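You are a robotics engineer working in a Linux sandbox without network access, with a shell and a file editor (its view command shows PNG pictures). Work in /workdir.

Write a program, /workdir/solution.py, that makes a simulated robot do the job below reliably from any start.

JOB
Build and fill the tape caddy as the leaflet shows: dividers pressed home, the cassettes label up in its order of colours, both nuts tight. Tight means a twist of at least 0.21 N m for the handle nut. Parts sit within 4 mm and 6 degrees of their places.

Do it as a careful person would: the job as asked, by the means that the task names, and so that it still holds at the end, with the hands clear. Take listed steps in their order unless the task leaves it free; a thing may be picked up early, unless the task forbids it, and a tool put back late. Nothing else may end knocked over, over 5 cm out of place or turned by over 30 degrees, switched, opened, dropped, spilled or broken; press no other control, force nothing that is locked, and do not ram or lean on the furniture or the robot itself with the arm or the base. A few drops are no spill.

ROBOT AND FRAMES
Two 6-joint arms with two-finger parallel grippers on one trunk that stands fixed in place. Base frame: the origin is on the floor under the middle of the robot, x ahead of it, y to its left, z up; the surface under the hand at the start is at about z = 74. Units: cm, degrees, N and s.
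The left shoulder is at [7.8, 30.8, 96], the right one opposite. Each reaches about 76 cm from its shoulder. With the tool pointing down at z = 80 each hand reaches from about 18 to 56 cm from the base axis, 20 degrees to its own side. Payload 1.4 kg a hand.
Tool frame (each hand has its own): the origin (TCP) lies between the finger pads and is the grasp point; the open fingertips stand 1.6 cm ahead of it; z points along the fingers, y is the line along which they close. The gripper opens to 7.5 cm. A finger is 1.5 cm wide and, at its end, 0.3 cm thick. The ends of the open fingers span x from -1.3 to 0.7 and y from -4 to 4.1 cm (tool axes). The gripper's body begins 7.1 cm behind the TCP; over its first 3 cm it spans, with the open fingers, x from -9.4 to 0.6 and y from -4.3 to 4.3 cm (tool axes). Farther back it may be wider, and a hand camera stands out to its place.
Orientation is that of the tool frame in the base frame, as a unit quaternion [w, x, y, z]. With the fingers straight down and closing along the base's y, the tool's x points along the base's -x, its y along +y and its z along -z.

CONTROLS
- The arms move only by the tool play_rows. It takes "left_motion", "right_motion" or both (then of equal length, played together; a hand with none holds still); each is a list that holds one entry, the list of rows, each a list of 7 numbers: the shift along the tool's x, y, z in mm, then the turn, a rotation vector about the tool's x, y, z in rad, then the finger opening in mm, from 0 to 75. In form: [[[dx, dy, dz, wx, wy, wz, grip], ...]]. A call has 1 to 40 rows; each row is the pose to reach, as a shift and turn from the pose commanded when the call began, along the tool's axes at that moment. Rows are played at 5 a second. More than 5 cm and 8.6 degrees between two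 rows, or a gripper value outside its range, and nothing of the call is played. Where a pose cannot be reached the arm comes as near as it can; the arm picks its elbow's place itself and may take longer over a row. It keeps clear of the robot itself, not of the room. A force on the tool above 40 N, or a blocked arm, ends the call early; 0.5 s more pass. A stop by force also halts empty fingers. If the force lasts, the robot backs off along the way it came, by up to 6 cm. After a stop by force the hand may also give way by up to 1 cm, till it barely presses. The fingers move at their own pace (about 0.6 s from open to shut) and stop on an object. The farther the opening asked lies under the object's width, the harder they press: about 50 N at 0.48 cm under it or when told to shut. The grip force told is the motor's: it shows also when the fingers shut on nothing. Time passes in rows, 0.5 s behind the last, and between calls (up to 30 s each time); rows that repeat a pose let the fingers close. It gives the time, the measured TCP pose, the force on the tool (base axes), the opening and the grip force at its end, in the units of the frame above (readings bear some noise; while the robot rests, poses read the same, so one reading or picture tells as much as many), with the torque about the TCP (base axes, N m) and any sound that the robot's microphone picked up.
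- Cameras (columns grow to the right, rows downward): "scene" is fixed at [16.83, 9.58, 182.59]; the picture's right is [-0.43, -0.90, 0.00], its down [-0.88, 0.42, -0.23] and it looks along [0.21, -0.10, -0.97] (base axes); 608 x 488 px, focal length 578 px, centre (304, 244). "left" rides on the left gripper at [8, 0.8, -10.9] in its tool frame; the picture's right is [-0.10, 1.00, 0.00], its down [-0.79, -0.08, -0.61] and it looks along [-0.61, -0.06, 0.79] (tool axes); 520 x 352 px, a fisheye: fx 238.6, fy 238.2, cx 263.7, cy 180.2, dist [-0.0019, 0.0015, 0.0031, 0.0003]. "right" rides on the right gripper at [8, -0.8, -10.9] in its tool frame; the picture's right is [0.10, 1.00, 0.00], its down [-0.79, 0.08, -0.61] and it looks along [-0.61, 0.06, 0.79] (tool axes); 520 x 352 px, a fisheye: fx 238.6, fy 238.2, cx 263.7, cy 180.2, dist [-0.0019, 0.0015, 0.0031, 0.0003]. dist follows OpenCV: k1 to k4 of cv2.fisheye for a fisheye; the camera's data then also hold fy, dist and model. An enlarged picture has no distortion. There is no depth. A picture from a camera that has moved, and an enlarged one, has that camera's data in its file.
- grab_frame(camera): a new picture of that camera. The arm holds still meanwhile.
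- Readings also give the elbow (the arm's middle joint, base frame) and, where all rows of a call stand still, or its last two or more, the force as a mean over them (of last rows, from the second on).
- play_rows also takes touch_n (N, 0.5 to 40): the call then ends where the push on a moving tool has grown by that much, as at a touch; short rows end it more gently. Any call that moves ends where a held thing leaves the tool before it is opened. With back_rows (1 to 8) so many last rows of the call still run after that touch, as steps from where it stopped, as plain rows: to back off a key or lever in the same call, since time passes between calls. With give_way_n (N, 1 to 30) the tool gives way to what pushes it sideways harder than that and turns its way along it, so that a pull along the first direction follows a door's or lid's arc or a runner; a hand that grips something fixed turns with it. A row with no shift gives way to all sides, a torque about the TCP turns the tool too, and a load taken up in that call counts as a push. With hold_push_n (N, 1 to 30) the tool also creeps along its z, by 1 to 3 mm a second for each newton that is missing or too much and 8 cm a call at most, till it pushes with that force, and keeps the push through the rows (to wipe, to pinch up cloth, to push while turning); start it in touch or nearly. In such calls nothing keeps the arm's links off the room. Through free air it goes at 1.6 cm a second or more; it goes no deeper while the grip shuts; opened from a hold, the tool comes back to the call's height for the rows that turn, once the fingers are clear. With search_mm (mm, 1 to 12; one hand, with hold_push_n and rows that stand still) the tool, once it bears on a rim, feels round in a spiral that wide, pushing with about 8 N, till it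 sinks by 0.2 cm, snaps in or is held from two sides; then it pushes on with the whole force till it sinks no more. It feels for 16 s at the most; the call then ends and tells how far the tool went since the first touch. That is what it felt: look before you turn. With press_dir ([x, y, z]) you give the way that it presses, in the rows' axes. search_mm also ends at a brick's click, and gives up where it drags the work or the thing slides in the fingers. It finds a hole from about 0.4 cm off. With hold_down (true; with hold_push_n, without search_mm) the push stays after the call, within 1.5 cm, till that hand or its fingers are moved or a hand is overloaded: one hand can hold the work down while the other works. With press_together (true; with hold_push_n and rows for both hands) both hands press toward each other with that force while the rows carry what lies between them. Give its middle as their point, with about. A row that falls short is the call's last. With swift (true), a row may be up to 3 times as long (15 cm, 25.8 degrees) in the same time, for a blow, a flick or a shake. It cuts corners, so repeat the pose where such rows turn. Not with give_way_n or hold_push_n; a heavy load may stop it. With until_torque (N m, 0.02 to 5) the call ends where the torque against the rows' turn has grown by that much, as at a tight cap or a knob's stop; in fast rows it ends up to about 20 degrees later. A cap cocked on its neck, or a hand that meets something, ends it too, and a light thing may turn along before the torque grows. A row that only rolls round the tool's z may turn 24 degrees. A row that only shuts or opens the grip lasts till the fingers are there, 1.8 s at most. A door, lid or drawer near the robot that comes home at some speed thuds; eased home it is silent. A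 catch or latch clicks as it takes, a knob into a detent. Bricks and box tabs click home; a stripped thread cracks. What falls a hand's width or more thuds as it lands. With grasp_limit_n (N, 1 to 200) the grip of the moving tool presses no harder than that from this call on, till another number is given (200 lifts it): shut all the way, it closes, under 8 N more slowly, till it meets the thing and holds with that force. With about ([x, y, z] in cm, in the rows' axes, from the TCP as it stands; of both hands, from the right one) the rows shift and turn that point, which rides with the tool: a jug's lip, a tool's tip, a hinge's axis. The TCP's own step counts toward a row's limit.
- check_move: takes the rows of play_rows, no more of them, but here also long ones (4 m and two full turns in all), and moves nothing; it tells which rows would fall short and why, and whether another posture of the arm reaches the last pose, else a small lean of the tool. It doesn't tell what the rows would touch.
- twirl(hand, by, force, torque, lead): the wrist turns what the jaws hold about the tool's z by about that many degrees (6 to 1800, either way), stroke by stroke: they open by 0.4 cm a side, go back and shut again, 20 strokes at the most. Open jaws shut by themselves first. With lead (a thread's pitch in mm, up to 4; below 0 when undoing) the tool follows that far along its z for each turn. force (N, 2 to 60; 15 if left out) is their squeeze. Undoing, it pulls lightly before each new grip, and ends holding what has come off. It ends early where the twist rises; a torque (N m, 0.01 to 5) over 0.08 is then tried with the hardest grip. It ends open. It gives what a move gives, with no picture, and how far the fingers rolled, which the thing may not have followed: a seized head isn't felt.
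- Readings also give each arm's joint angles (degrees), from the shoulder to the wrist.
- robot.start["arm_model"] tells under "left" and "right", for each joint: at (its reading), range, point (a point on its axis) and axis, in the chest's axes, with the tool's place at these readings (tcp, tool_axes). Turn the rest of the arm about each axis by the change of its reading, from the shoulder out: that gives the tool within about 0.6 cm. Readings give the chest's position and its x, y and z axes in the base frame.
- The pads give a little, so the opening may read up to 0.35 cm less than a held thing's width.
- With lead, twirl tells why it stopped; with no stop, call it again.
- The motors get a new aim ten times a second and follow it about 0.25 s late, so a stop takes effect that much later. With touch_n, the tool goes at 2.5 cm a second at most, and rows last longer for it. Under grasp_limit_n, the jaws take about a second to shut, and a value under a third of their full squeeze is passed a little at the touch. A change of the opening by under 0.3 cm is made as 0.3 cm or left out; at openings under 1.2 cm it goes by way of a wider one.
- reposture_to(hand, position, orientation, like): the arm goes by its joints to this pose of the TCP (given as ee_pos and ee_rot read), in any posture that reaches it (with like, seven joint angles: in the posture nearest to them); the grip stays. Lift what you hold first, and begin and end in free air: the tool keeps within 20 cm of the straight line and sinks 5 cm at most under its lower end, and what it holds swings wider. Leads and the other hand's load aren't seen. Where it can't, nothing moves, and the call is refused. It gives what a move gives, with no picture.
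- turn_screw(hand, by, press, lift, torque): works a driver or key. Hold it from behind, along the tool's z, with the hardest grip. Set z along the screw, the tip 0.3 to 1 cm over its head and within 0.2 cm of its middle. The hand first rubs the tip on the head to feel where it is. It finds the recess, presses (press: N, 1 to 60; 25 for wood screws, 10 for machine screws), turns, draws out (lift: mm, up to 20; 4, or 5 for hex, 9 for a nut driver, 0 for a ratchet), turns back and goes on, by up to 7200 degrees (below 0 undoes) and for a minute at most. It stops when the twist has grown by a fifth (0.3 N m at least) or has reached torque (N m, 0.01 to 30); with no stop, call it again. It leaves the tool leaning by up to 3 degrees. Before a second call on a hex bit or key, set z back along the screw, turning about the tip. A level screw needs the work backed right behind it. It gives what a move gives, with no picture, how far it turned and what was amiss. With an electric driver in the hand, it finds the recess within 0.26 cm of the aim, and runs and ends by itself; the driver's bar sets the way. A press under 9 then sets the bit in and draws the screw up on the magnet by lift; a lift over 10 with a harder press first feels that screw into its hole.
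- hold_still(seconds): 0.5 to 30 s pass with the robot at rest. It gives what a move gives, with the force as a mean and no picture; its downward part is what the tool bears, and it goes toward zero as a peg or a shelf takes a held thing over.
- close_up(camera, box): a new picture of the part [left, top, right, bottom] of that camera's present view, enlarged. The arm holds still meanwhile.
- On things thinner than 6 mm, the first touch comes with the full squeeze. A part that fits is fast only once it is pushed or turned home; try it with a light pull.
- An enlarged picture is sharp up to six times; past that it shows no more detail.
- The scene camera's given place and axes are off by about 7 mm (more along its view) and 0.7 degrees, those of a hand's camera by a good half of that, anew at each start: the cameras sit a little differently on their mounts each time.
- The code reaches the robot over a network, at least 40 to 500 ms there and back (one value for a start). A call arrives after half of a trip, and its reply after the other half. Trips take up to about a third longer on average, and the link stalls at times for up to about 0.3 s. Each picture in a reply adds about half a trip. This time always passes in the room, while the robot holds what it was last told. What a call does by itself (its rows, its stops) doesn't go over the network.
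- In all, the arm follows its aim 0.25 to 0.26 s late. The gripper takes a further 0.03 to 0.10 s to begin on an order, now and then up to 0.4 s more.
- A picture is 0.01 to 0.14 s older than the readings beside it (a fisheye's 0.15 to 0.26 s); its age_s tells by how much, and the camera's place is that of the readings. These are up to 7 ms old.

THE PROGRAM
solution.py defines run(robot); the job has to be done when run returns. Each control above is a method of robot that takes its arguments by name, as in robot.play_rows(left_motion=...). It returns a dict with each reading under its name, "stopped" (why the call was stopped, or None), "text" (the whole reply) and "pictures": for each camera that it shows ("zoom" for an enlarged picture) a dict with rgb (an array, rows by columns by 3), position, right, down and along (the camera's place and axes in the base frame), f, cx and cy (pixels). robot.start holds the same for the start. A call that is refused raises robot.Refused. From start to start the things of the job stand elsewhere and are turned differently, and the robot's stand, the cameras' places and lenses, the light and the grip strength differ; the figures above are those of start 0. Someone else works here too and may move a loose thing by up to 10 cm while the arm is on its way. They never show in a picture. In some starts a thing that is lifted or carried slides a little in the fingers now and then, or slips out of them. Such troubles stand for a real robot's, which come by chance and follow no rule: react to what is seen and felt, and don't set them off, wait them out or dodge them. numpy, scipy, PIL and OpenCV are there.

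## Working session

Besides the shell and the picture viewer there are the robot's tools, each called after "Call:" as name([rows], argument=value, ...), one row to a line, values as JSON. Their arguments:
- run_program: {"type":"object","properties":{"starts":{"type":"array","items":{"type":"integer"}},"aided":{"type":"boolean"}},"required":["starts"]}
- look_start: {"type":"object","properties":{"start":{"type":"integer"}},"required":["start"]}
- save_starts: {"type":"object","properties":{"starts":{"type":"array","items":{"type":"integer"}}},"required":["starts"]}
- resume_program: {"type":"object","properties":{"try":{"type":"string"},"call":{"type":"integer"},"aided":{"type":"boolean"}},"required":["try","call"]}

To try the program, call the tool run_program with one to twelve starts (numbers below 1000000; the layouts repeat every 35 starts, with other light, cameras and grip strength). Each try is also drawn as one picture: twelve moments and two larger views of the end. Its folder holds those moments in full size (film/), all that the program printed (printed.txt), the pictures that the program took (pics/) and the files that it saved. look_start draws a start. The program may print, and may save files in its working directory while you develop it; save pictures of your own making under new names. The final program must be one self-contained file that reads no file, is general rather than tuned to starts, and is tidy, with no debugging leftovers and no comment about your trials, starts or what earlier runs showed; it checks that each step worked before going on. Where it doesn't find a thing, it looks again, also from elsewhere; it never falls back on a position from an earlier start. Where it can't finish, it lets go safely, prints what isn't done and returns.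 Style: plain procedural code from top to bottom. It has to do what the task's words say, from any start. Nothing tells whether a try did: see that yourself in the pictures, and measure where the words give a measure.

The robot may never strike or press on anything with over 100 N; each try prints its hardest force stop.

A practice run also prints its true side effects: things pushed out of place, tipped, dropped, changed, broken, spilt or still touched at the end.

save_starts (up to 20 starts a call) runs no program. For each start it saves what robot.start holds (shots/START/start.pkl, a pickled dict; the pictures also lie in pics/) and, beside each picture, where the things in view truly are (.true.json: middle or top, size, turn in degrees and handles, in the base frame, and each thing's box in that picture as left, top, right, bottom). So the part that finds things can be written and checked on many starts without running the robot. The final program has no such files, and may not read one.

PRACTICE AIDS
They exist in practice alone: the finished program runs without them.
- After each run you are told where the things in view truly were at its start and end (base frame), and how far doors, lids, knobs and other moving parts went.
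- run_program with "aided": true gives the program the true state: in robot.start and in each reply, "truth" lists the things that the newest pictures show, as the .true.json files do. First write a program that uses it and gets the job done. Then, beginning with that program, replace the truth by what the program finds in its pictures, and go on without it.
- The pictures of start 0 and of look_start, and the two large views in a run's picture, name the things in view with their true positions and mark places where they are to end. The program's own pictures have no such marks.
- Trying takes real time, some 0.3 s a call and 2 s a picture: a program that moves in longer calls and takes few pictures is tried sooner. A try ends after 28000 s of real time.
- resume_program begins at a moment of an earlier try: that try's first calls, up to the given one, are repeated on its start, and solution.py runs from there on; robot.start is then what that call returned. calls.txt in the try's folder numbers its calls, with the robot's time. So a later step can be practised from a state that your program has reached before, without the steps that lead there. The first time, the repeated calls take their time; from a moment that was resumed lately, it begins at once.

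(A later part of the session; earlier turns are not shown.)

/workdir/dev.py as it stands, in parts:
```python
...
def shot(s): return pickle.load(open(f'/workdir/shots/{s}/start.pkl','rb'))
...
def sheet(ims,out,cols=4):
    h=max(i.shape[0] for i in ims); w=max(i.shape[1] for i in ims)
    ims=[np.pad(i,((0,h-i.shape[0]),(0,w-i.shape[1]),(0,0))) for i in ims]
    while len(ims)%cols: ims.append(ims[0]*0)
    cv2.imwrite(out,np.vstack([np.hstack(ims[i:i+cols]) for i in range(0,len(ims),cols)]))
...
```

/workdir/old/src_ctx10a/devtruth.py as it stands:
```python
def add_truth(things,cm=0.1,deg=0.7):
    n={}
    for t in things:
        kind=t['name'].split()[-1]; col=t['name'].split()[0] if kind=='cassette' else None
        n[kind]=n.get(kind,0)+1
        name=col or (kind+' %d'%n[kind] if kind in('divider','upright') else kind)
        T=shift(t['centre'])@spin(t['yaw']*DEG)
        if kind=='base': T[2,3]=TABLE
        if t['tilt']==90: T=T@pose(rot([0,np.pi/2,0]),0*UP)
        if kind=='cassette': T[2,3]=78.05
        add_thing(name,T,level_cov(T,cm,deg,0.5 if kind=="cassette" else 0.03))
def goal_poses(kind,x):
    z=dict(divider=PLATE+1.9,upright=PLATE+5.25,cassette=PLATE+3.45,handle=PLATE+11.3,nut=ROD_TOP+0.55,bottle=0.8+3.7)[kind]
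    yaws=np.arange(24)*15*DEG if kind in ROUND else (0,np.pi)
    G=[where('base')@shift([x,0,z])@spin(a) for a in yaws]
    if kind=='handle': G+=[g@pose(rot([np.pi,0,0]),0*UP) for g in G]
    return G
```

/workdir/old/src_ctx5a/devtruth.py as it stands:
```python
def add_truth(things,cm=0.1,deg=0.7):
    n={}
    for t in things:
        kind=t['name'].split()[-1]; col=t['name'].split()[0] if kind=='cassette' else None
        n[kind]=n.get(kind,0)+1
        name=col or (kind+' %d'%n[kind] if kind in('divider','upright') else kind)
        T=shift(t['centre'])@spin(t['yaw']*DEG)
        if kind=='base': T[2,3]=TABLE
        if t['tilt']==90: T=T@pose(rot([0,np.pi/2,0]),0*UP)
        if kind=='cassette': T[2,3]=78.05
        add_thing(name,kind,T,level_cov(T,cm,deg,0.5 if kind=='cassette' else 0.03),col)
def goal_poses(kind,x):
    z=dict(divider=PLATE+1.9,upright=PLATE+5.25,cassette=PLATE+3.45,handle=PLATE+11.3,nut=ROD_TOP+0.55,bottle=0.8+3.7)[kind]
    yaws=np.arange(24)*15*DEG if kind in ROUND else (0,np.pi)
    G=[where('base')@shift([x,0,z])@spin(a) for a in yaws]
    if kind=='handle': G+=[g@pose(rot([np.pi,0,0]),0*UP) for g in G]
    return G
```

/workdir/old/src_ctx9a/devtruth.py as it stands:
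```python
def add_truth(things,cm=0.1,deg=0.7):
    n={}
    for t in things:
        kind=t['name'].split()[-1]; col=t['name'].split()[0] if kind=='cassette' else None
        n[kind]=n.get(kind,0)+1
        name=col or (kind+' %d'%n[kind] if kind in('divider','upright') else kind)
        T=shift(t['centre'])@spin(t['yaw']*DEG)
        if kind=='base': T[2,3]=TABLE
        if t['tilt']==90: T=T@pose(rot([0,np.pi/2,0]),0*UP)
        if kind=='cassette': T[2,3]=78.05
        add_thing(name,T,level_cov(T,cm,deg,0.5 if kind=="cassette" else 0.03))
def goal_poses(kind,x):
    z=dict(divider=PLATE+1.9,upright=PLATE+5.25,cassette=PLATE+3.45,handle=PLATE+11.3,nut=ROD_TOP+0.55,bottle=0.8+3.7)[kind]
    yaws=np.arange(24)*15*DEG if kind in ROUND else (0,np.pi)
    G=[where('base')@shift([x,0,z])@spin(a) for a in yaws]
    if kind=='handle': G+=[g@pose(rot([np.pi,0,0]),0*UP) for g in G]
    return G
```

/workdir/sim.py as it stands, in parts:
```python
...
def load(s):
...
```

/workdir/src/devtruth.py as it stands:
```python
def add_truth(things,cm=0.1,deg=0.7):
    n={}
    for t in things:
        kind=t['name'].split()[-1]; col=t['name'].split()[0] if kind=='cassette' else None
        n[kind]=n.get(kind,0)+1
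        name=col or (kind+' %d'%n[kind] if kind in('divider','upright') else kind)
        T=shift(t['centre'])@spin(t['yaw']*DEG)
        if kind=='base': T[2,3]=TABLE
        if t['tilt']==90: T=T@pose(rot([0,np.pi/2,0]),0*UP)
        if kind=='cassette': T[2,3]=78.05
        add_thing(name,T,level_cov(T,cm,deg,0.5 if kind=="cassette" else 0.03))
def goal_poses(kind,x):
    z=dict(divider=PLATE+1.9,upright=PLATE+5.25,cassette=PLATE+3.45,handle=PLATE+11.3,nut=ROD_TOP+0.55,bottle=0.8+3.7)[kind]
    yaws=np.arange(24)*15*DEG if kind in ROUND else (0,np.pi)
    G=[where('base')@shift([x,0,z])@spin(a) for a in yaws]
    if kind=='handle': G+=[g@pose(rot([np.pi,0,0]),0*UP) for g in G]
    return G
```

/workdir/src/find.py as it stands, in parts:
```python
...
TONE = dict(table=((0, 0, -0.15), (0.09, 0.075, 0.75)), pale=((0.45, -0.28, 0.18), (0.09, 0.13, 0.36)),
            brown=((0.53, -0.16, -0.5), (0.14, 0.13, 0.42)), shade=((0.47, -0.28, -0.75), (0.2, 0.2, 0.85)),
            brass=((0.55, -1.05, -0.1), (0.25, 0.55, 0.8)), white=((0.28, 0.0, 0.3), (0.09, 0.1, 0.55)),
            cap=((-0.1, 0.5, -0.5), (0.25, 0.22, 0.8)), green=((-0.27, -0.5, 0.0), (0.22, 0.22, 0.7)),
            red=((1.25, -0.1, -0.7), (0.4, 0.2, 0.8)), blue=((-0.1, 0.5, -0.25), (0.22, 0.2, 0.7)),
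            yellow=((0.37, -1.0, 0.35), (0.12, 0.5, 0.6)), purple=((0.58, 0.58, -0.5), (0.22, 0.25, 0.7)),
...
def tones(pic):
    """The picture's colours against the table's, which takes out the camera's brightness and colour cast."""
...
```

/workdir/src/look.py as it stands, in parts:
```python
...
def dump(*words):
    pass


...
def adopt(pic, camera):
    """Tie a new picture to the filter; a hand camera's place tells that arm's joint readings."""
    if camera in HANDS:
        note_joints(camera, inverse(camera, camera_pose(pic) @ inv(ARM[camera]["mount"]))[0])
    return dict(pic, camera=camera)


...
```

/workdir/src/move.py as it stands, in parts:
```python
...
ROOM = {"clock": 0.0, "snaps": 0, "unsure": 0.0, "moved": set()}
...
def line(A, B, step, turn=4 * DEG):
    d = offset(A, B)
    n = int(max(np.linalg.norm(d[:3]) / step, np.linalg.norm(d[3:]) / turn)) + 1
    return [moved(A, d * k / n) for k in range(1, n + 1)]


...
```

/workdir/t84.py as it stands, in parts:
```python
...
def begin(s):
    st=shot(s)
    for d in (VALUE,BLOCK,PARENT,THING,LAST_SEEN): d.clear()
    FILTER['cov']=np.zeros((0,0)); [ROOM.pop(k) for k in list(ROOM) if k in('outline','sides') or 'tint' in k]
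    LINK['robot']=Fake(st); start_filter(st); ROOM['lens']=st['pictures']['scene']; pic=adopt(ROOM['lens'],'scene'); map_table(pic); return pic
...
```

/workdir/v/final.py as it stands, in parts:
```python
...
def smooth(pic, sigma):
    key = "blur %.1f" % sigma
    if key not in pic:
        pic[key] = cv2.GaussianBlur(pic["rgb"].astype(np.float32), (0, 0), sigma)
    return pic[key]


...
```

View /workdir/v/m.jpg

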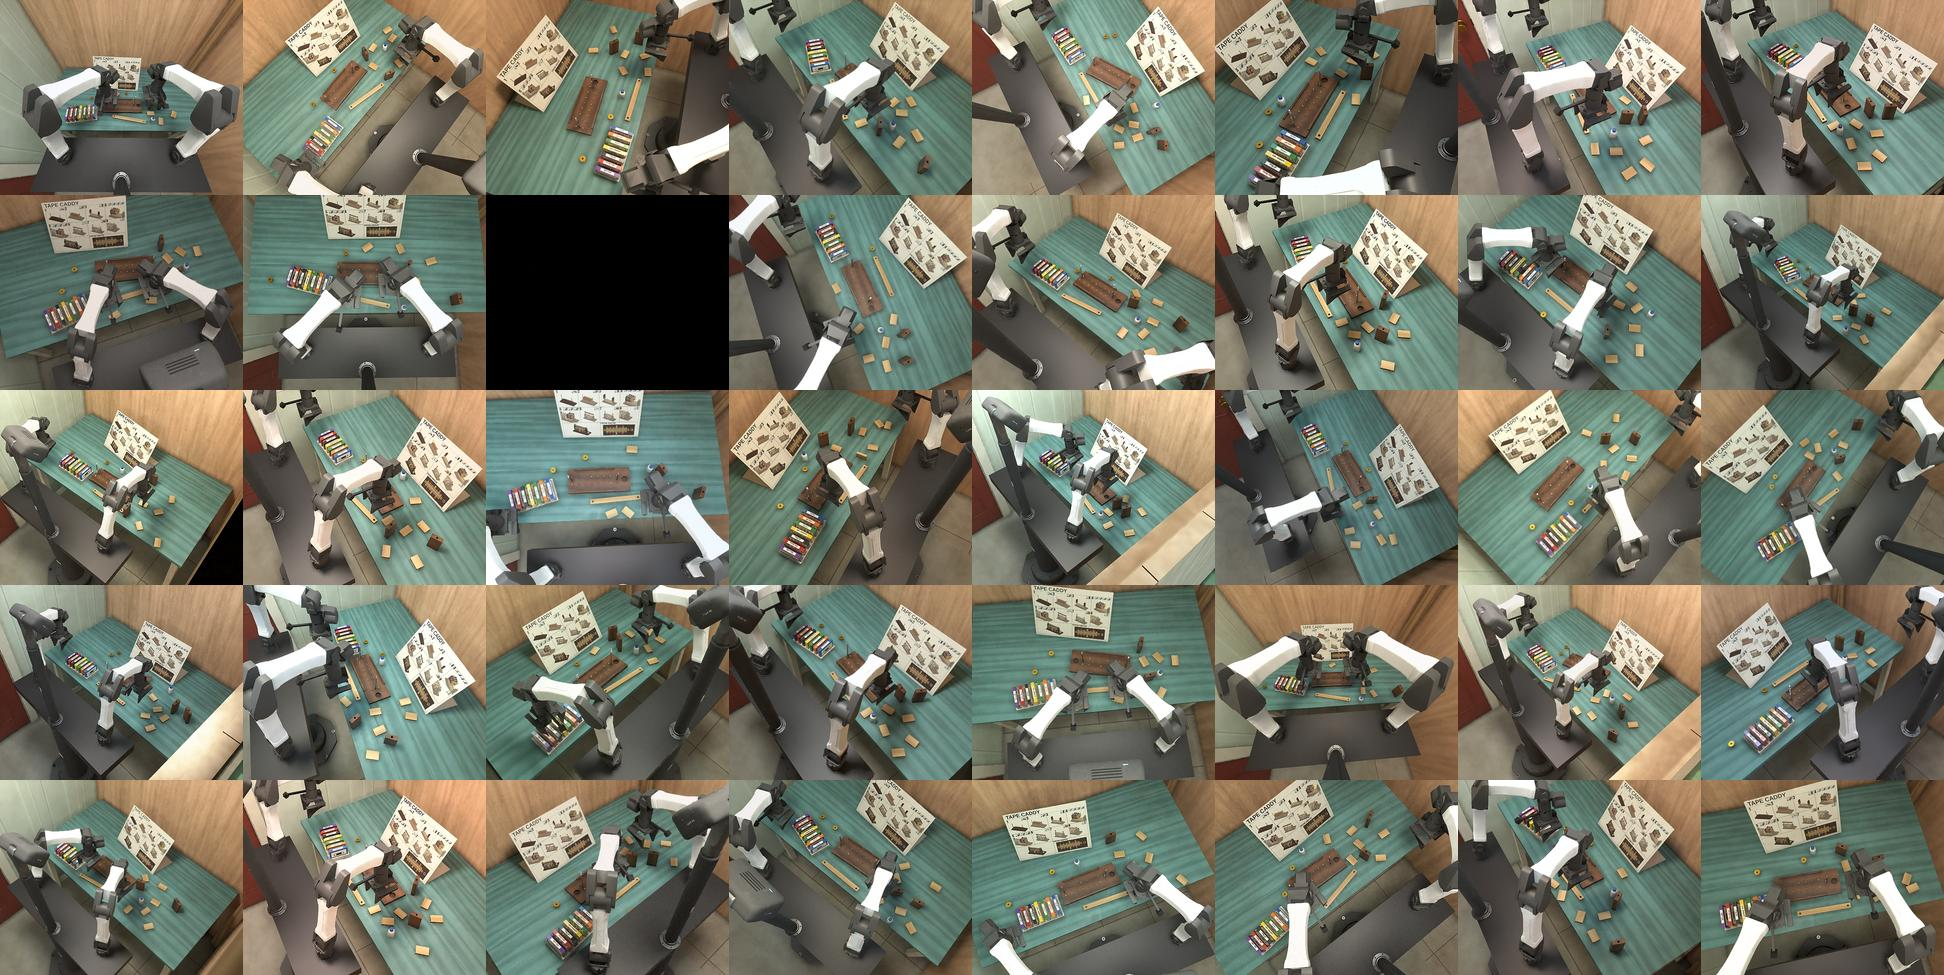

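```bash
cd /workdir && cat src/fit.py src/plan.py src/goal.py
```

```text
# ---------------------------------------------------------------- fitting a part to the base

def lower_corners(name):
    corners = corners_of(name)
    return corners[np.argsort(corners[:, 2])[:4]]


def doubt(name):
    """The standard error, sideways, of a held part's lower corners against the base."""
    T, _, cov = relative("base", name)
    J = [T[:2, :3] @ np.c_[np.eye(3), -np.cross(np.eye(3), p)] for p in apply(inv(where(name)), lower_corners(name))]
    return max(np.linalg.eigvalsh(j @ cov @ j.T).max() for j in J) ** 0.5


def tool_for(name, seat, height=0.0):
    """The tool's pose that holds a part so high over its seat."""
    return up(height) @ where("base") @ seat @ inv(VALUE[name])


def height_over(name, seat):
    return relative("base", name)[0][2, 3] - seat[2, 3] + bent(PARENT[name])


def watch(name, seat):
    """Bring the free hand's camera to where it sees a held part from the side. Tells whether it got there."""
    hand, points = PARENT[name], corners_of(name)
    own = unit((points.mean(0) - where(hand + " camera")[:3, 3]) * [1, 1, 0])
    ARM[hand]["claims"] = [solve_exactly(hand, tool_for(name, seat, h)) for h in (0, 3)]
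    ARM[other(hand)]["grip"] = 75.0
    q = find_view(other(hand), points, (20, 34), lambda sight: 3 * (sight @ own) ** 2, [name], (15, 60))
    there = q is not None and go(other(hand), q)
    ARM[hand]["claims"] = []
    return there


def sight_in(name, seat, cameras):
    """Measure where a part stands against the base. Tells whether the base is still in its place."""
    beside = [n for n in riders("base") if kind_of(n) == "divider" and 1 < abs(VALUE[n][0, 3] - seat[0, 3]) < 4]
    for camera in cameras:
        points = np.vstack([corners_of(name), lower_corners(name) - 2.0 * UP])
        if look(camera, ["base"], points, 200 if camera in HANDS else 90)["base"] is False and not in_place("base"):
            return False
        look(camera, ["base", *beside, name], points, 20 if camera in HANDS else 40)
        log("sighted", camera, "doubt %.3f" % doubt(name), offset(seat, relative("base", name)[0]) * [1, 1, 1, 57, 57, 57])
    return True


def bear_down(hand, point, forces, depth):
    """Push a point of the tool straight down, harder and harder, till something snaps or gives way by depth.
    Tells whether it did either."""
    top, rest, snaps = apply(where(hand), point)[2] + bent(hand), ARM[hand]["joints"], ROOM["snaps"]
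    for force in forces:
        reply = push(hand, rest, point, force)
        sunk = top - apply(where(hand), point)[2] - bent(hand)
        done = ROOM["snaps"] > snaps or sunk > depth
        log("push", force, sunk, ARM[hand]["force"], reply.get("heard"))
        if done or reply["stopped"] or ARM[hand]["force"][2] > 31:
            break
    relax(hand)
    return done


def press_top(hand, name, most):
    """Press on the middle of a part's top with the shut fingertips, which hover over it."""
    set_grip(hand, 0, grasp_limit_n=20)
    R = where(hand)[:3, :3]
    tip = np.array([-np.clip(4 * R[2, 0], -0.55, 0.55), 0, 1.6])
    top = where(name)[:3, 3] * [1, 1, 0] + corners_of(name)[:, 2].max() * UP
    T = pose(R, top - R @ tip)
    if workable(hand, T, PICK_PATH[:1], name, 0.0):
        nudge(hand, up(0.7) @ T)
        settle(hand, up(0.7) @ T, tip[None], 0.1)
        free = feel(hand)
        for _ in range(8):
            sink(hand, 0.25, 0.2, T)
            if touching(hand, free):
                bear_down(hand, tip, range(6, most, 4), 1.2)
                break
        rise(hand, 2.5)
    set_grip(hand, 4)


def astray(name):
    """How far a part that was let go lies from its seat, as a share of what is allowed."""
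    T = inv(THING[name]["seat"]) @ relative("base", name)[0]
    turn = np.arccos(min(T[2, 2], 1)) if THING[name]["kind"] in ROUND else np.linalg.norm(rotvec(T[:3, :3]))
    return max(np.linalg.norm(T[:3, 3]) / 0.35, turn / (5 * DEG))


def inspect(name, hand):
    """Look from the side whether a part sits on its seat, without taking that for granted. If it doesn't, it
    counts as loose again."""
    sights, against = [], 0
    for camera, distances in ((hand, (16, 28)), (other(hand), (18, 34)), (hand, (22, 36)), (other(hand), (24, 40))):
        if against < 2 and take_view(camera, corners_of(name), distances,
                                     liking=unlike(sights), hidden=[name], slopes=(25, 55)):
            sights.append(sight_line(camera, where(name)[:3, 3]))
            if look(camera, ["base"], corners_of(name), 200)["base"] is False and not in_place("base"):
                relocate("base")
                continue
            loosen(name, variances([0.05, 0.1, 0.3], [3, 2, 1]))
            verdict = look(camera, [name], border=20)[name]
            log("inspected", name, camera, verdict, astray(name))
            if verdict and astray(name) < 1:
                return True
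            against += verdict is not None
    if against:
        attach(name, None)
        loosen(name, variances(0.2, 3))
    return not against


def finish(name, seat, snaps):
    """Press a divider home, let go of the part and check it. Tells whether it sits as it should."""
    hand, kind = PARENT[name], THING[name]["kind"]
    if kind == "divider" and ROOM["snaps"] == snaps:
        bear_down(hand, VALUE[name][:3, 3], range(8, 32, 4), 0.7)
    THING[name]["seat"] = seat
    play_left = variances([0.08, 0.08, 0.2], [1, 1, 30 if kind in ROUND else 0.8])
    let_go(name, "base", seat, play_left / 12 if ROOM["snaps"] > snaps else play_left)
    for _ in range(3):
        if kind == "divider" and ROOM["snaps"] == snaps and sight_in(name, seat, [hand]):
            press_top(hand, name, 48)
    log("FITTED", name, ROOM["snaps"] - snaps, offset(seat, VALUE[name]) * [10, 10, 10, 57, 57, 57])
    return kind == "nut" or kind == "divider" and ROOM["snaps"] > snaps or inspect(name, hand)


def line_up(name, seat, height, off, tolerance):
    """Hold a part so high over its seat and so far off its line."""
    hand = PARENT[name]
    settle(hand, shift(off) @ tool_for(name, seat, height), apply(inv(where(hand)), lower_corners(name)), tolerance)


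def lower(name, seat, gate, floor, off):
    """Lower a held part past the height of a gate, at first so far off its line, till it is down to the floor
    or something stops it or pushes it aside. Tells whether it got all the way."""
    hand, kind = PARENT[name], THING[name]["kind"]
    free, leeway = feel(hand), 0.27 if kind == "cassette" and not floor else 0.45
    for _ in range(36):
        height, aside = height_over(name, seat), offset(seat, relative("base", name)[0])[:2]
        if not holding(name) or height < floor - 0.12:
            break
        if height > 0.3 and np.linalg.norm(aside) > leeway + np.linalg.norm(off):
            log("ASIDE", aside)
            return False
        if touching(hand, free):
            if height < 0.4 or kind == "cassette" or not bear_down(hand, VALUE[name][:3, 3], (5, 10), 0.3):
                break
            continue
        guided = height < gate - 0.5
        depth = np.clip(height - max(floor, 1.5), 0.3, 1.3) if guided else 0.28
        sink(hand, depth, 0.3, shift(off * (not guided)) @ tool_for(name, seat))
        log("sink", lag(hand), ARM[hand]["force"], offset(seat, relative("base", name)[0]) * [10, 10, 10, 57, 57, 57])
    return holding(name) and height_over(name, seat) < floor + dict(cassette=0.25, nut=0.3).get(kind, 0.45)


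def pass_gate(name, seat, gate, floor, ways):
    """Bring a held part down past the height at which it could catch on something; where it does, measure again
    and try a little to each side, in two ways. Tells whether it got down to the floor."""
    hand, (a, b) = PARENT[name], 0.15 * np.array(ways)
    for attempt, off in enumerate([0 * a, 0 * a, a, -a, 0 * a, b, -b]):
        if not off.any():
            if not sight_in(name, seat, [hand, "scene"]):
                return False
            if (attempt or doubt(name) > 0.03) and watch(name, seat) and not sight_in(name, seat, [other(hand)]):
                return False
        off = where("base")[:3, :2] @ off
        line_up(name, seat, gate + 0.35, off, 0.06)
        if lower(name, seat, gate, floor, off):
            return True
        if holding(name):
            log("BLOCKED", name, height_over(name, seat))
            sink(hand, height_over(name, seat) - max(lag(hand), 0.2) - gate - 0.55)
            loosen("base", slack("base", 0.05, 0.15))
        if not check_hold(name) or np.abs(offset(seat, relative("base", name)[0])[3:]).max() > 0.4:
            return False
    return False


def fit(name, seat):
    """Lower a held part into its seat, given in the base's frame, and let go. Tells whether it went home."""
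    hand, kind, snaps = PARENT[name], THING[name]["kind"], ROOM["snaps"]
    beside = kind == "cassette" and abs(seat[0, 3] - MIDDLE) > 2.5 * PITCH
    aside = where("base")[:3, 0] * np.sign(MIDDLE - seat[0, 3]) * beside
    q = solve_exactly(hand, shift(1.2 * aside) @ tool_for(name, seat, HOVER[kind]))
    there = approach(hand, q, [solve_exactly(hand, tool_for(name, seat))])
    if not (check_hold(name) and there and sight_in(name, seat, [hand])):
        return False
    path = fitting_path(kind, where("base") @ seat)
    if not workable(hand, tool_for(name, seat), path, name, opening_for(kind, THING[name]["width"])):
        log("not workable")
        return False
    line_up(name, seat, HOVER[kind], aside, 0.25)
    nudge(hand, shift(0.35 * aside) @ tool_for(name, seat, ENTRY[kind] + 0.55), 0.8)
    gates = [(ENTRY[kind], 0, [(0, 1), (1, 0)])]
    if kind == "cassette":
        gates = [(ENTRY[kind], RAIL + 0.6, [(1, 0), (2, 0)]), (RAIL, 0, [(0, 1), (0, 2)])]
    if all(pass_gate(name, seat, *gate) for gate in gates):
        return finish(name, seat, snaps)
    if holding(name):
        rise(hand, max(HOVER[kind] - height_over(name, seat), 1.0))
    return False


def orient(name):
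    """Look at a part's end faces till it is known which one has the dowel holes or the label."""
    kind, sights = THING[name]["kind"], []
    for k in range(8):
        if name not in THING or THING[name].get("oriented") or ROOM["moved"]:
            break
        T = where(name)
        hand = nearer_hand(T[:3, 3]) if k % 4 < 3 else other(nearer_hand(T[:3, 3]))
        side = np.sign(T[2, 2] if abs(T[2, 2]) > 0.7 else (-1) ** k * T[:3, 2] @ (ARM[hand]["foot"] - T[:3, 3]))
        face = apply(T, [(0, s * y, side * SIZE[kind][2] / 2) for y in MARKED[kind] for s in (-1, 1)])
        if take_view(hand, face, (16, 32), hidden=[name], slopes=(20, 88),
                     liking=lambda s: 15 * np.maximum(0.68 + side * s @ T[:3, 2], 0) + 0.3 * unlike(sights)(s)):
            sights.append(sight_line(hand, T[:3, 3]))
            if check_things(hand, [name], border=90, neighbours=True) and not THING[name].get("oriented"):
                check_things(hand, [name], border=15)
    return name in THING and "oriented" in THING[name] and not ROOM["moved"]


# ---------------------------------------------------------------- choosing grasps and regrasps

PAD = np.array([(x, 0, z, 0) for z in np.arange(1.45, -1.6, -0.3)
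                for x in np.arange(0.45, -0.7 - 0.85 * (1.6 - z), -0.3)])
PICK_PATH = [shift(h * UP) for h in (0, 1.5, 3.5)]


@lru_cache(None)
def grasps(kind):
    """Tool poses in a part's frame, with the width to grip and a cost for each."""
    half, found, angles = np.array(SIZE[kind]) / 2, [], np.arange(72) * 5 * DEG
    palm = np.array([(x, 0, -5.6, 0) for x in range(-9, 2)])
    for i in ([1] if kind in ROUND else np.flatnonzero(half < 3.5)):
        plane = [(i + 1) % 3, (i + 2) % 3]
        face = dict(nut=np.array([0.5, 0.7]), bottle=np.array([1.5, 0.7])).get(kind, half[plane])
        spots = [np.linspace(-1, 1, min(2 * int(h / 1.6) + 3, 9)) * (h - min(0.9, 0.5 * h)) for h in face]
        spots = dict(nut=[(0, 0.15, 0.3, 0.5, -0.15, -0.3, -0.45, -0.62), (-0.4, -0.2, 0, 0.2, 0.4)],
                     bottle=[(-0.8, 0, 0.7), (0,)]).get(kind, spots)
        for sign in ((1,) if kind in ROUND else (1, -1)):
            R = np.zeros((72, 3, 3))
            R[:, i, 1], R[:, plane, 2] = sign, np.column_stack([np.cos(angles), np.sin(angles)])
            R[:, :, 0] = np.cross(R[:, :, 1], R[:, :, 2])
            for centre in np.stack(np.meshgrid(*spots), -1).reshape(-1, 2) @ np.eye(3)[plane]:
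                T = pose(R, centre - R[:, :, 2])
                pads = place_balls(T, PAD)[..., :3]
                inside = (np.abs(pads[..., plane]) < face).all(-1)
                area = 0.09 * inside.sum(1)
                middle = (pads * inside[..., None]).sum(1) / np.maximum(inside.sum(1), 1)[:, None]
                cost = 0.35 / np.maximum(area, 0.3) + 0.03 * np.linalg.norm(middle, axis=1) + 0.25 * (area > 5)
                cost += 0.6 * (half[i] > 3.2) + (1.5 * np.abs(middle[:, 0]) if kind in ROUND else 0)
                ok = (area > 0.55) & (box_gap(place_balls(T, palm)[..., :3], np.eye(4), half).min(1) > 0.3)
                if kind == "nut":
                    ok, T = ok & (centre[2] * R[:, 2, 2] <= 0), up(0.25) @ T
                found += [(g, 2 * half[i], c) for g, c in zip(T[ok], cost[ok])]
    return tuple(np.array(v) for v in zip(*found))


def opening_for(kind, width):
    return np.minimum(width + (0.9 if kind == "cassette" else 1.4), 7.5)


@lru_cache(None)
def rests(kind):
    """The ways a part may be put down on the table: its pose, a cost for how easily it tips or rolls, and the grasps
    that keep the fingers level and the gripper off the table."""
    half, G, found = np.array(SIZE[kind]) / 2, grasps(kind)[0], []
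    turns = [(0, 0, 0), (0, 90, 0), (0, -90, 0), (180, 0, 0), (90, 0, 0), (-90, 0, 0)]
    for R in [rot(np.radians(turn)) for turn in turns[:dict(bottle=3, nut=4).get(kind, 6)]]:
        extent = np.abs(R) @ half
        T = pose(R, UP * (TABLE + extent[2]))
        ok = (np.abs((T @ G)[:, 2, 1]) < 0.1) & ((T @ G)[:, 2, 2] < 0.1)
        ok[ok] = clearance(place_balls(T @ G[ok], hand_balls("left", 3.0)), []) > 0.17
        if extent[2] / extent[:2].min() < 6.5:
            found.append((T, 0.04 * extent[2] / extent[:2].min() + 0.4 * (kind in ROUND and abs(R[2, 2]) < 0.5), ok))
    return found


def reach_cost(hand, T, path):
    """A cost for tool poses from the room in the arm's joints along a path; infinite where there is none."""
    room = np.min([solve(hand, step @ T)[1] for step in path], 0)
    cost = 0.5 * np.clip(1 - room / 16, 0, 1) ** 2 + 0.15 * (1 + T[..., 2, 2]) + 0.6 * (room < 4)
    return np.where(room > 1.5, cost, np.inf)


def crowd_cost(hand, T, opening, path, boxes):
    """A cost for tool poses from how near the gripper and the arm come to other things along a path."""
    gap = np.full(len(T), 1.5)
    for step in path:
        for width in np.unique(opening):
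            some = np.flatnonzero((opening == width) & (gap > 0.17))
            there = step @ T[some]
            balls = [place_balls(there, hand_balls(hand, width)), arm_balls(hand, solve(hand, there)[0])[..., :5, :]]
            gap[some] = np.minimum(gap[some], clearance(np.concatenate(balls, -2), boxes, 1.5))
    return np.where(gap > 0.17, 0.25 * (1 - gap / 1.5) + 0.06 / np.maximum(gap, 0.1), np.inf)


def can_pick(name, boxes):
    """Whether either hand could pick a part up from between these boxes."""
    kind = THING[name]["kind"]
    G, width, _ = grasps(kind)
    for turn in range(0, 360, 15 if kind in ROUND else 360):
        T = where(name) @ spin(turn * DEG) @ G
        for hand in HANDS:
            some = (np.abs(T[:, 2, 1]) < 0.5) & (T[:, 2, 2] < 0.25) & (reach_cost(hand, T, PICK_PATH[::2]) < 0.7)
            if np.any(crowd_cost(hand, T[some], opening_for(kind, width[some]), PICK_PATH, boxes) < 0.45):
                return True
    return False


def free_spots(kind, boxes, count):
    """Places on the table, spread out, with the most room round them."""
    x, y = np.meshgrid(np.arange(24, 62, 1.5), np.arange(-48, 48, 1.5))
    P = np.column_stack([x.ravel(), y.ravel(), np.full(x.size, TABLE + 0.5)])
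    room = np.min([box_gap(P, T, half) for T, half in boxes], 0)
    near, far = np.sort([np.hypot(*(P - ARM[hand]["foot"])[:, :2].T) for hand in HANDS], 0)
    need = min(max(SIZE[kind][:2]) / 2, 5)
    score = np.minimum(room, 11) - 0.4 * np.maximum(near - 42, 0) - 0.04 * np.maximum(far - 48, 0)
    score[(room < need + 1.5) | (table_margin(P) < need + 2)] = -np.inf
    spots = []
    for k in range(count):
        best = np.argmax(score - 0.5 * np.maximum(far - 48, 0) * (k % 3 == 1))
        if np.isfinite(score[best]):
            spots.append(P[best] * [1, 1, 0])
            score -= 6 * np.exp(-np.sum((P - P[best]) ** 2, 1) / 7.0 ** 2)
            score[best] = -np.inf
    return spots


def table_poses(kind, boxes, count):
    """Poses in which a part could be put down: (pose, cost, usable grasps, number of the place)."""
    found = []
    for spot in free_spots(kind, boxes, count):
        near = [(T, half) for T, half in boxes if box_gap(spot + TABLE * UP, T, half) < max(SIZE[kind]) + 2]
        for rest, toll, usable in rests(kind):
            T = shift(spot) @ spin(np.arange(0, 360, 20) * DEG) @ rest
            P = place_balls(T, part_balls(kind))[..., :3]
            room = np.min([table_margin(P).min(1)] + [box_gap(P, *block).min(1) for block in near], 0)
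            found += [(t, toll, usable, len(found) + k * (kind not in ROUND or abs(rest[2, 2]) < 0.5))
                      for k, t in enumerate(T[room > 1.3])]
    return found


def plan_transfer(name, goals, path, liking=None, without=(), spots=9, whim=0.0):
    """The cheapest chain of picks and puts that brings a part to one of the goal poses, where the hand follows
    the path. Gives a list of steps (hand, pose picked at, grasp, width, pose put at)."""
    kind, holder = THING[name]["kind"], PARENT[name]
    boxes, (G, width, own) = obstacles([name, *without]), grasps(kind)
    own = own + whim * RANDOM.random(len(own))
    starts = [where(name) @ spin(a * DEG) for a in range(0, 360, 15 if kind in ROUND else 360)]
    if holder in HANDS:
        G, width, own = np.r_[G, [inv(VALUE[name])]], np.r_[width, THING[name]["width"]], np.r_[own, 0]
        starts = starts[:1]
    places, n = starts + list(goals), len(G)
    ends, group = len(places), [0] * len(starts) + [1] * len(goals)

    def costs(T, some, steps):
        return np.concatenate([reach_cost(hand, T @ G[some], steps) + own[some] + 0.5 for hand in HANDS], -1)

    def check(k, columns, row):
        """Add to a place's costs what its surroundings ask."""
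        for h, hand in enumerate(HANDS):
            some = np.flatnonzero((columns // n == h) & np.isfinite(row))
            g, at_goal = columns[some] % n, group[k] == 1
            row[some] += crowd_cost(hand, places[k] @ G[g], opening_for(kind, width[g]),
                                    path if at_goal else PICK_PATH, boxes)
            row[some] += liking(places[k], G[g]) if liking and at_goal else 0

    def cheapest(M):
        at, trail, best = np.where(np.equal(group, 0), 0.0, np.inf), [], (np.inf, [])
        for _ in range(4):
            picked = (at[:, None] + M).min(0)
            placed = (picked + M).min(1)
            trail.append((at, picked, placed))
            k = np.argmin(np.where(np.equal(group, 1), placed, np.inf))
            if group[k] == 1 and placed[k] < best[0]:
                best = (placed[k], [])
                for step in range(len(trail) - 1, -1, -1):
                    g = np.argmin(trail[step][1] + M[k])
                    source = np.argmin(trail[step][0] + M[:, g])
                    best[1].insert(0, (source, g, k))
                    k = np.argmin(np.where(np.equal(group, group[source]), trail[step - 1][2], np.inf))
            at = np.full(max(group) + 1, np.inf)
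            np.minimum.at(at, group, placed)
            at[:2] = np.inf
            at = at[group]
            if at.min() + 1.4 > best[0]:
                break
        return best

    columns, M = np.arange(2 * n), np.full((ends, 2 * n), np.inf, np.float32)
    for k, T in enumerate(places):
        some = np.flatnonzero((np.abs((T @ G)[:, 2, 1]) < 0.5) & ((T @ G)[:, 2, 2] < 0.25))
        if k == 0 and holder in HANDS:
            M[0, HANDS.index(holder) * n + n - 1] = 0
            continue
        if group[k] and not spots:
            some = some[np.isfinite(M[:len(starts)].min(0).reshape(2, n).min(0)[some])]
        M[k, np.r_[some, some + n]] = costs(T, some, path if group[k] else PICK_PATH[::2])
        check(k, columns, M[k])
    total, chain = cheapest(M)
    first, last = M[:len(starts)].min(0), M[len(starts):].min(0)
    if total > 3.4 and spots and np.isfinite(first.min() + last.min()):
        staged, rng = table_poses(kind, boxes, spots), np.random.default_rng(0)
        usable = {id(u): np.r_[u, True][:n] for _, _, u, _ in staged}
        wanted = np.zeros(n, bool)
        for u in usable.values():
            for cost in (*first.reshape(2, n), *last.reshape(2, n), own):
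                order = np.argsort(np.where(u, cost + 0.4 * rng.random(n), np.inf))[:22]
                wanted[order[np.isfinite(cost[order])]] = True
        some = np.flatnonzero(wanted | (first.reshape(2, n).min(0) == 0))
        columns = np.r_[some, some + n]
        M = np.vstack([M[:, columns], np.full((len(staged), len(columns)), np.inf, np.float32)])
        places, group = places + [p[0] for p in staged], group + [2 + p[3] for p in staged]
        for key, u in usable.items():
            rows, inner = np.flatnonzero([id(p[2]) == key for p in staged]), np.flatnonzero(u[some])
            T = np.array(places)[ends + rows, None]
            cost = costs(T, some[inner], PICK_PATH[::2]) + staged[rows[0]][1] + 0.15
            cost[np.tile((np.abs((T @ G[some[inner]])[..., 2, 1]) > 0.35), 2)] = np.inf
            M[np.ix_(ends + rows, np.r_[inner, inner + len(some)])] = cost
        checked = set(range(ends))
        while True:
            total, chain = cheapest(M)
            doubtful = {k for step in chain for k in step[::2]} - checked
            if not doubtful:
                break
            for k in doubtful:
                check(k, columns, M[k])
            checked |= doubtful
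            if len(checked) > ends + 250:
                M[[k not in checked for k in range(len(M))]] = np.inf
    log("COST", total)
    return [(HANDS[columns[g] // n], places[a], G[columns[g] % n], width[columns[g] % n], places[b])
            for a, g, b in chain]


# ---------------------------------------------------------------- where the parts belong

SEAT = dict(divider=PLATE + 1.9, upright=PLATE + 5.25, cassette=PLATE + 3.45, handle=PLATE + 11.3,
            nut=ROD_TOP + 0.17, bottle=4.42)
ENTRY = dict(divider=1.1, upright=13.4, cassette=3.8, handle=2.9, nut=0.6, bottle=1.2)
HOVER = dict(divider=4.5, upright=15.0, cassette=8.0, handle=4.5, nut=2.6, bottle=4.0)


def fitting_path(kind, seat):
    """The moves, from its seat, that a part makes on its way in."""
    path = [up(h) for h in np.unique([0, ENTRY[kind] / 2, ENTRY[kind] + 0.4, HOVER[kind]])]
    return path + [about(seat[:3, 3], -a * DEG) for a in (35, 70) if kind == "nut"]


def plan_fitting(name, x, **options):
    """Plan how to bring a part to its seat at x along the base."""
    kind = THING[name]["kind"]
    seat = where("base") @ shift([x, 0, SEAT[kind]])
    goals = [seat @ spin(a * DEG) for a in range(0, 360, 15 if kind in ROUND else 180)]
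    goals += [T @ FLIP for T in goals if kind == "handle"]

    def liking(T, G):
        """Hold a part by its thin sides, and one that must be pressed home where the push goes through it."""
        across = np.abs(G[:, 1 if kind == "handle" else 0, 1]) < 0.9
        return 2.0 * across * (kind not in ROUND) + 1.5 * (1 + (T @ G)[:, 2, 2]) * (1 if kind == "divider" else 0.3)

    return plan_transfer(name, goals, fitting_path(kind, seat), liking, **options)
```

```bash
cd /workdir && cat src/track.py; cat src/devrun.py src/devjob.py; cat ev.sh
```

```text
# ---------------------------------------------------------------- matching a model's edges to a picture

def expected_colour(solids, index, normal, directions, upward):
    """Log colours of what rays meet; rays that meet no solid and point down meet the table."""
    paints = np.array([PAINT.get(s["paint"], (np.nan,) * 3) for _, s in solids] + [PAINT["table"]], float)[index]
    paints[(index < 0) & (directions @ upward > -0.2)] = np.nan
    shade = np.where(index < 0, 1.0, np.clip(normal @ upward, -0.3, 1))[:, None]
    return np.log(paints * (np.array([0.52, 0.58, 0.6]) * (1 - shade) + shade) + 8)


def edge_samples(pic, T, shape, others, step=14.0):
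    """The visible edge points of a body at T in the camera's frame, with the colour step to expect at each."""
    own = spread_out(shape, T)
    P, tangent, edge = [np.zeros((0, 3))], [np.zeros((0, 3))], [np.zeros(0, int)]
    for Ts, s in own:
        if s["edges"]:
            for p, t in outline(s, inv(Ts)[:3, 3], step * np.linalg.norm(Ts[:3, 3]) / pic["f"]):
                P.append(apply(Ts, p))
                tangent.append(t @ Ts[:3, :3].T)
                edge.append(np.full(len(p), len(edge)))
    P, tangent, edge = np.vstack(P), np.vstack(tangent), np.concatenate(edge)
    uv = project(pic, P)
    along = unit(project(pic, P + 0.01 * tangent) - uv)
    keep = (P[:, 2] > 2) & in_view(pic, uv, 3)
    P, uv, along, edge = P[keep], uv[keep], along[keep], edge[keep]
    across = along[:, ::-1] * [1, -1]
    solids, n, dist = own + others, len(P), np.linalg.norm(P, axis=1)
    side = across * (1.2 + 0.04 * pic["f"] / dist)[:, None]
    directions = rays(pic, np.vstack([uv + side, uv - side, uv]))
    depth, index, normal = cast(np.zeros(3), directions, solids)
    robot = np.array([s["paint"] == "robot" for _, s in solids] + [False])[index] & (depth < np.tile(dist, 3) + 1.5)
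    colour = expected_colour(solids, index, normal, directions, pic["up"])
    mine = (index >= 0) & (index < len(own))
    a, b = slice(0, n), slice(n, 2 * n)
    keep = (depth[2 * n:] > dist - 0.3 - 2 * dist / pic["f"]) & (mine[a] | mine[b]) & ~robot[a] & ~robot[b]
    change = colour[a] - colour[b]
    change += 1.5 * (change - change.mean(1, keepdims=True))
    size = np.linalg.norm(change, axis=1)
    keep &= ~((size < 0.05) & (np.sum(normal[a] * normal[b], 1) > 0.9))
    known = size > 0.25
    change = np.where(known[:, None], change / (size[:, None] + 1e-9), 0.0)
    return dict(X=apply(inv(T), P[keep]), across=across[keep], change=change[keep], known=known[keep],
                edge=edge[keep], dist=dist[keep])


def pixel_rates(pic, T, X):
    """Pixels of body points and how they move with the body's six degrees of freedom."""
    uv = project(pic, apply(T, X))
    return uv, np.stack([(project(pic, apply(moved(T, d), X)) - uv) / 1e-4 for d in np.eye(6) * 1e-4], -1)


def step_strength(step, m):
    """How strongly relative colour steps (samples, places, rgb) look like the expected ones."""
    step = 2.5 * step - 0.5 * (step[..., :1] + step[..., 1:2] + step[..., 2:])
    signed = np.einsum("nkc,nc->nk", step, m["change"].astype(np.float32))
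    return np.where(m["known"][:, None], signed, 0.7 * np.sqrt(np.einsum("nkc,nkc->nk", step, step)))


def coarse_match(pic, T, cov, sample):
    """Search the poses that cov allows for the one whose edges fit best, from blurred to sharp."""
    root, rng = np.linalg.cholesky(cov + 1e-12 * np.eye(6)), np.random.default_rng(0)
    T0, centre, width = T, np.zeros(6), 1.15 * np.eye(6)
    for _ in range(9):
        T = moved(T0, root @ centre)
        m = sample(T, 22.0)
        if len(m["X"]) < 4:
            return T
        some = rng.permutation(len(m["X"]))[:130]
        m = {k: v[some] for k, v in m.items()}
        uv, J = pixel_rates(pic, T, m["X"])
        draws = rng.standard_normal((600, 6)) @ width.T
        draws[0] = 0
        slide = (J @ root).astype(np.float32) @ draws.T.astype(np.float32)
        scatter = np.median(np.linalg.norm(slide[:, :, :60], axis=1))
        if scatter < 2.2:
            return T
        sigma = 2.0 ** np.clip(np.round(np.log2(scatter / 4)), 0, 3)
        at, side = uv[:, None] + slide.transpose(0, 2, 1), 1.3 * sigma * m["across"][:, None]
        a, b = pick_pixels(smooth(pic, sigma), at + side), pick_pixels(smooth(pic, sigma), at - side)
        score = 60 * np.tanh(step_strength(2 * (a - b) / (a + b + 16), m) / 0.45).mean(0)
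        best = draws[np.argsort(0.5 * np.sum((centre + draws) ** 2, 1) - score)[:14]]
        lead = 0.6 * best[0] + 0.4 * best[:4].mean(0)
        centre = centre + lead
        width = np.linalg.cholesky(0.55 * (best - lead).T @ (best - lead) / len(best) + 0.15 * width @ width.T)
    return moved(T0, root @ centre)


def edge_offsets(pic, T, m, reach):
    """How far across each edge sample the picture's edge lies, and how much it is to be trusted."""
    uv, J = pixel_rates(pic, T, m["X"])
    t = np.arange(-reach - 1.5, reach + 1.6, 0.5)
    along = m["across"][:, ::-1] * [-1, 1]
    at = uv[:, None] + t[:, None] * m["across"][:, None]
    profile = sum(pick_pixels(smooth(pic, 0.8), at + k * along[:, None]) for k in (-1.5, 0, 1.5)) / 3
    strength = step_strength((profile[:, 4:] - profile[:, :-4]) / (profile.mean(1, keepdims=True) + 12), m)
    t, left, mid, right = t[3:-3], strength[:, :-2], strength[:, 1:-1], strength[:, 2:]
    peak = (mid >= left) & (mid > right) & (mid > 0.035)
    k = np.argmax(np.where(peak, np.sqrt(np.abs(mid)) * np.exp(-0.5 * (t / (0.7 * reach)) ** 2), 0), 1)
    i = np.arange(len(uv))
    bend = left[i, k] - 2 * mid[i, k] + right[i, k] - 1e-9
    found = t[k] + 0.25 * np.clip((left[i, k] - right[i, k]) / bend, -1, 1)
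    trust = np.where(peak[i, k], np.clip(mid[i, k] / 0.15, 0, 1), 0.0)
    return found, trust, np.einsum("nc,ncd->nd", m["across"], J)


def match(pic, T0, cov, sample):
    """Fit a body's pose in the camera's frame. Gives the pose, its covariance, the share of edges found and
    their number. sample(T, step) gives the body's edge points."""
    T = coarse_match(pic, T0, cov, sample)
    prior = np.linalg.inv(cov + 1e-12 * np.eye(6))
    for reach in (7.0, 4.5, 3.0):
        m = sample(T, 12.0)
        if len(m["X"]) < 4:
            return T0, cov, 0.0, 0
        found, trust, J = edge_offsets(pic, T, m, reach)
        noise = np.hypot(0.35, 0.015 * pic["f"] / m["dist"])
        weight = trust / np.maximum(np.bincount(m["edge"])[m["edge"]] / 3, 1) / noise ** 2
        d = np.zeros(6)
        for scale in (0.5, 0.35, 0.25, 0.2, 0.2):
            w = weight / (1 + ((found - J @ d) / np.maximum(scale * reach, 1.3 * noise)) ** 2) ** 2
            info = prior + J.T @ (J * w[:, None])
            d = np.linalg.solve(info, J.T @ (w * found) - prior @ offset(T0, T))
        T = moved(T, d)
    return T, np.linalg.inv(info), np.mean((np.abs(found - J @ d) < 0.6 + 1.8 * noise) & (trust > 0.3)), len(found)


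import sys,pickle,time,os,traceback
np.set_printoptions(precision=2,suppress=True,linewidth=200)
DEV=dict(n=0,calls=0,t0=time.time(),clock=0,file=None,rec=[])
def log(*w):
    print('[%d %.0fs %.0f]'%(DEV['calls'],DEV['clock'],time.process_time()),*[('%.3g'%x if isinstance(x,float) else x) for x in w],file=DEV['file'],flush=True)
def bgr(pic,scale=1): return cv2.resize(np.ascontiguousarray(pic['rgb'][...,::-1]),None,fx=scale,fy=scale,interpolation=cv2.INTER_CUBIC if scale>=1 else cv2.INTER_AREA)
def dots(im,uv,scale=1,col=(0,0,255),r=14):
    for u in uv: cv2.circle(im,(int(((u[0]+.5)*scale-.5)*16),int(((u[1]+.5)*scale-.5)*16)),r,col,-1,cv2.LINE_AA,4)
    return im
def draw(pic,names=None,scale=1,im=None,col=(0,0,255),step=9.0):
    if im is None: im=bgr(pic,scale)
    for n in names or THING:
        T=relative(pic['camera']+' camera',n)[0]
        m=edge_samples(pic,T,THING[n]['shape'],surroundings(pic,[n]),step)
        dots(im,project(pic,apply(T,m['X'])),scale,col)
    return im
def keep(pic,names,tag=''):
    im=draw(pic,names) if names else bgr(pic); cv2.putText(im,'%d %s %s'%(DEV['calls'],pic['camera'],tag),(4,16),0,0.55,(255,0,255),2)
    cv2.imwrite('o%04d.jpg'%DEV['calls'],im,[1,80])
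STATE=lambda:(VALUE,BLOCK,PARENT,THING,FILTER,ARM,ROOM,LAST_SEEN)
def dump(pic,names):
    if DEV.get('dump') and len(names)>1: pickle.dump((STATE(),pic,names),open('look%04d.pkl'%DEV['calls'],'wb'))
def checkpoint(tag=''):
    pickle.dump(DEV['rec'],open('rec.pkl','wb'))
    pickle.dump(STATE(),open('state%04d.pkl'%DEV['calls'],'wb')); log('checkpoint',tag)
def restore(path):
    for d,s in zip(STATE(),pickle.load(open(path,'rb'))): d.clear(); d.update(s)
    DEV['calls']=int(path[-8:-4])
class Spy:
    def __init__(s,robot): s.r=robot; s.start=robot.start; s.Refused=robot.Refused
    def __getattr__(s,name):
        f=getattr(s.r,name)
        def call(**kw):
            r=f(**kw); DEV['calls']+=1; DEV['clock']=r.get('clock',DEV['clock'])
            if 'truth' in r: DEV['truth']=r['truth']
            odd={k:v for k,v in r.items() if not k.startswith(('left_','right_','chest')) and 'joints allow' not in k and 'cx and cy' not in k and not k.startswith('stopped in') and k not in('clock','pictures','text','truth','taken','stops so far') and v is not None}
            if name=='play_rows':
                h='left' if 'left_motion' in kw else 'right'; row=np.array(kw[h+'_motion'][0][-1]); C=moved(ARM[h]['command'],np.r_[row[:3]/10,row[3:6]])
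                DEV['rec'].append((DEV['calls'],h,sys._getframe(2).f_code.co_name,sys._getframe(3).f_code.co_name,C,read_pose(r,h),r.get(h+'_mean force',r[h+'_force']),r[h+'_wrist_torque'],r[h+'_finger_gap']))
            if odd: log(name,'ODD',odd)
            return r
        return call
def dev_begin(robot):
    DEV['file']=open('log.txt','w'); LINK['robot']=Spy(robot)

def rest_of_job():
    undone = DIVIDERS + UPRIGHTS + list(COLOURS) + ["handle"] + NUTS + ["bottle"]
    for names,seats,height in steps_for(ROOM['order']):
        done=[n for n in names if PARENT.get(n)=='base' and n in THING and not (n in NUTS and VALUE[n][2,3]>14.95)]
        seats=[x for x in seats if not any(abs(VALUE[n][0,3]-x)<1 for n in done)]
        todo=[n for n in names if n not in done]
        if todo and PARENT.get('handle')!='base': draw_base()
        if todo: make_room([name for name in undone if name not in names], height)
        if EARLY: break
        left=do_step(todo,seats)
        undone = [name for name in undone if name in left or name not in names]
        if left: log('LEFT',left); print('LEFT',left); break
    clear_hands()
    checkpoint('end')
def run(robot):
    dev_begin(robot)
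    try:
        if RESUME: restore(RESUME); take_in(robot.start) if 'left_ee_pos' in robot.start else 0
        else:
            start_filter(robot.start); ROOM['order']=survey()
            log('ORDER',ROOM['order'],'missing',[n for n in LOOSE if n not in THING]); checkpoint()
        if ROOM['order']: rest_of_job()
    except Exception: log('CRASH',traceback.format_exc()); print('CRASH'); checkpoint('crash')
RESUME=None
EARLY=False
for d in "$@"; do echo "== $d"; grep -E "SETBACK|BLOCKED|LOST|FAILED|LEFT|CRASH|ODD|ANCHOR|ADRIFT|NO ROUTE|SHIFTED|RELOCATE|confirm|ASIDE|SHUT|not workable|ORDER|STROKE|DRAG|HOOK|FLIP [^d]" runs/$d/log.txt | grep -v "'heard': 'snap'" | sed "s/; the commanded pose is now the measured one//; s/ORDER \['green', 'red', 'blue', 'yellow', 'purple', 'orange', 'black'\]/ORDER ok/" | cut -c1-150; done
```

```bash
cd /workdir && export OMP_NUM_THREADS=1 OPENBLAS_NUM_THREADS=1 && cat > t85.py <<'E'
# tone statistics of parts in the saved start pictures
exec(open('t84.py').read().split("if __name__")[0])
import glob
rows=[]
for s in sorted(int(f.split('/')[1]) for f in glob.glob('shots/*/start.pkl')):
    if s==45: continue
    pic0=begin(s); st=shot(s)
    for c in ('scene','left','right'):
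        pic=adopt(st['pictures'][c],c); tn=tones(pic)
        for t in json.load(open(f'shots/{s}/pics/000_{c}.true.json'))['things']:
            b=t['box']; u,v=int((b[0]+b[2])/2),int((b[1]+b[3])/2)
            if 3<u<tn.shape[1]-3 and 3<v<tn.shape[0]-3:
                rows.append((s,c,t['name'],t['centre'],tn[v,u],smooth(pic,0.8)[v,u],ROOM[c+' tint']))
pickle.dump(rows,open('v/tones.pkl','wb'))
print({r[2] for r in rows})
E
python t85.py; cat > t86.py <<'E'
exec(open('dev.py').read())
rows=pickle.load(open('v/tones.pkl','rb'))
def plot(sel,paints,out):
    ims=[]
    for (i,j,rx,ry) in ((0,1,(-0.3,1.0),(-1.5,0.4)),(0,2,(-0.3,1.0),(-1.5,1.1)),(1,2,(-1.5,0.4),(-1.5,1.1))):
        im=np.full((420,420,3),255,np.uint8)
        f=lambda x,y:(int((x-rx[0])/(rx[1]-rx[0])*420),int((ry[1]-y)/(ry[1]-ry[0])*420))
        for g in np.arange(-2,2,0.25): cv2.line(im,f(g,-3),f(g,3),(220,220,220) if g else (120,120,120)); cv2.line(im,f(-3,g),f(3,g),(220,220,220) if g else (120,120,120))
        for r in sel: cv2.circle(im,f(r[4][i],r[4][j]),2,(0,0,255) if r[1]=='scene' else (255,0,0),-1)
        for p in paints:
            c,sd=TONE[p]; cv2.ellipse(im,f(c[i],c[j]),(int(1.2*sd[i]/(rx[1]-rx[0])*420),int(1.2*sd[j]/(ry[1]-ry[0])*420)),0,0,360,(0,150,0))
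        ims.append(im)
    return ims
ims=plot([r for r in rows if 'divider' in r[2] or r[2] in('handle','caddy handle','handle bar')],['pale','gleam','table','white'],'')+plot([r for r in rows if 'base' in r[2] or 'upright' in r[2]],['brown','shade','table'],'')
sheet(ims,'v/m.jpg',3)
E
python t86.py
```

```text
Traceback (most recent call last):
  File "/workdir/t85.py", line 11, in <module>
    b=t['box']; u,v=int((b[0]+b[2])/2),int((b[1]+b[3])/2)
      ~^^^^^^^
KeyError: 'box'
Traceback (most recent call last):
  File "/workdir/t86.py", line 2, in <module>
    rows=pickle.load(open('v/tones.pkl','rb'))
                     ~~~~^^^^^^^^^^^^^^^^^^^^
FileNotFoundError: [Errno 2] No such file or directory: 'v/tones.pkl'
```

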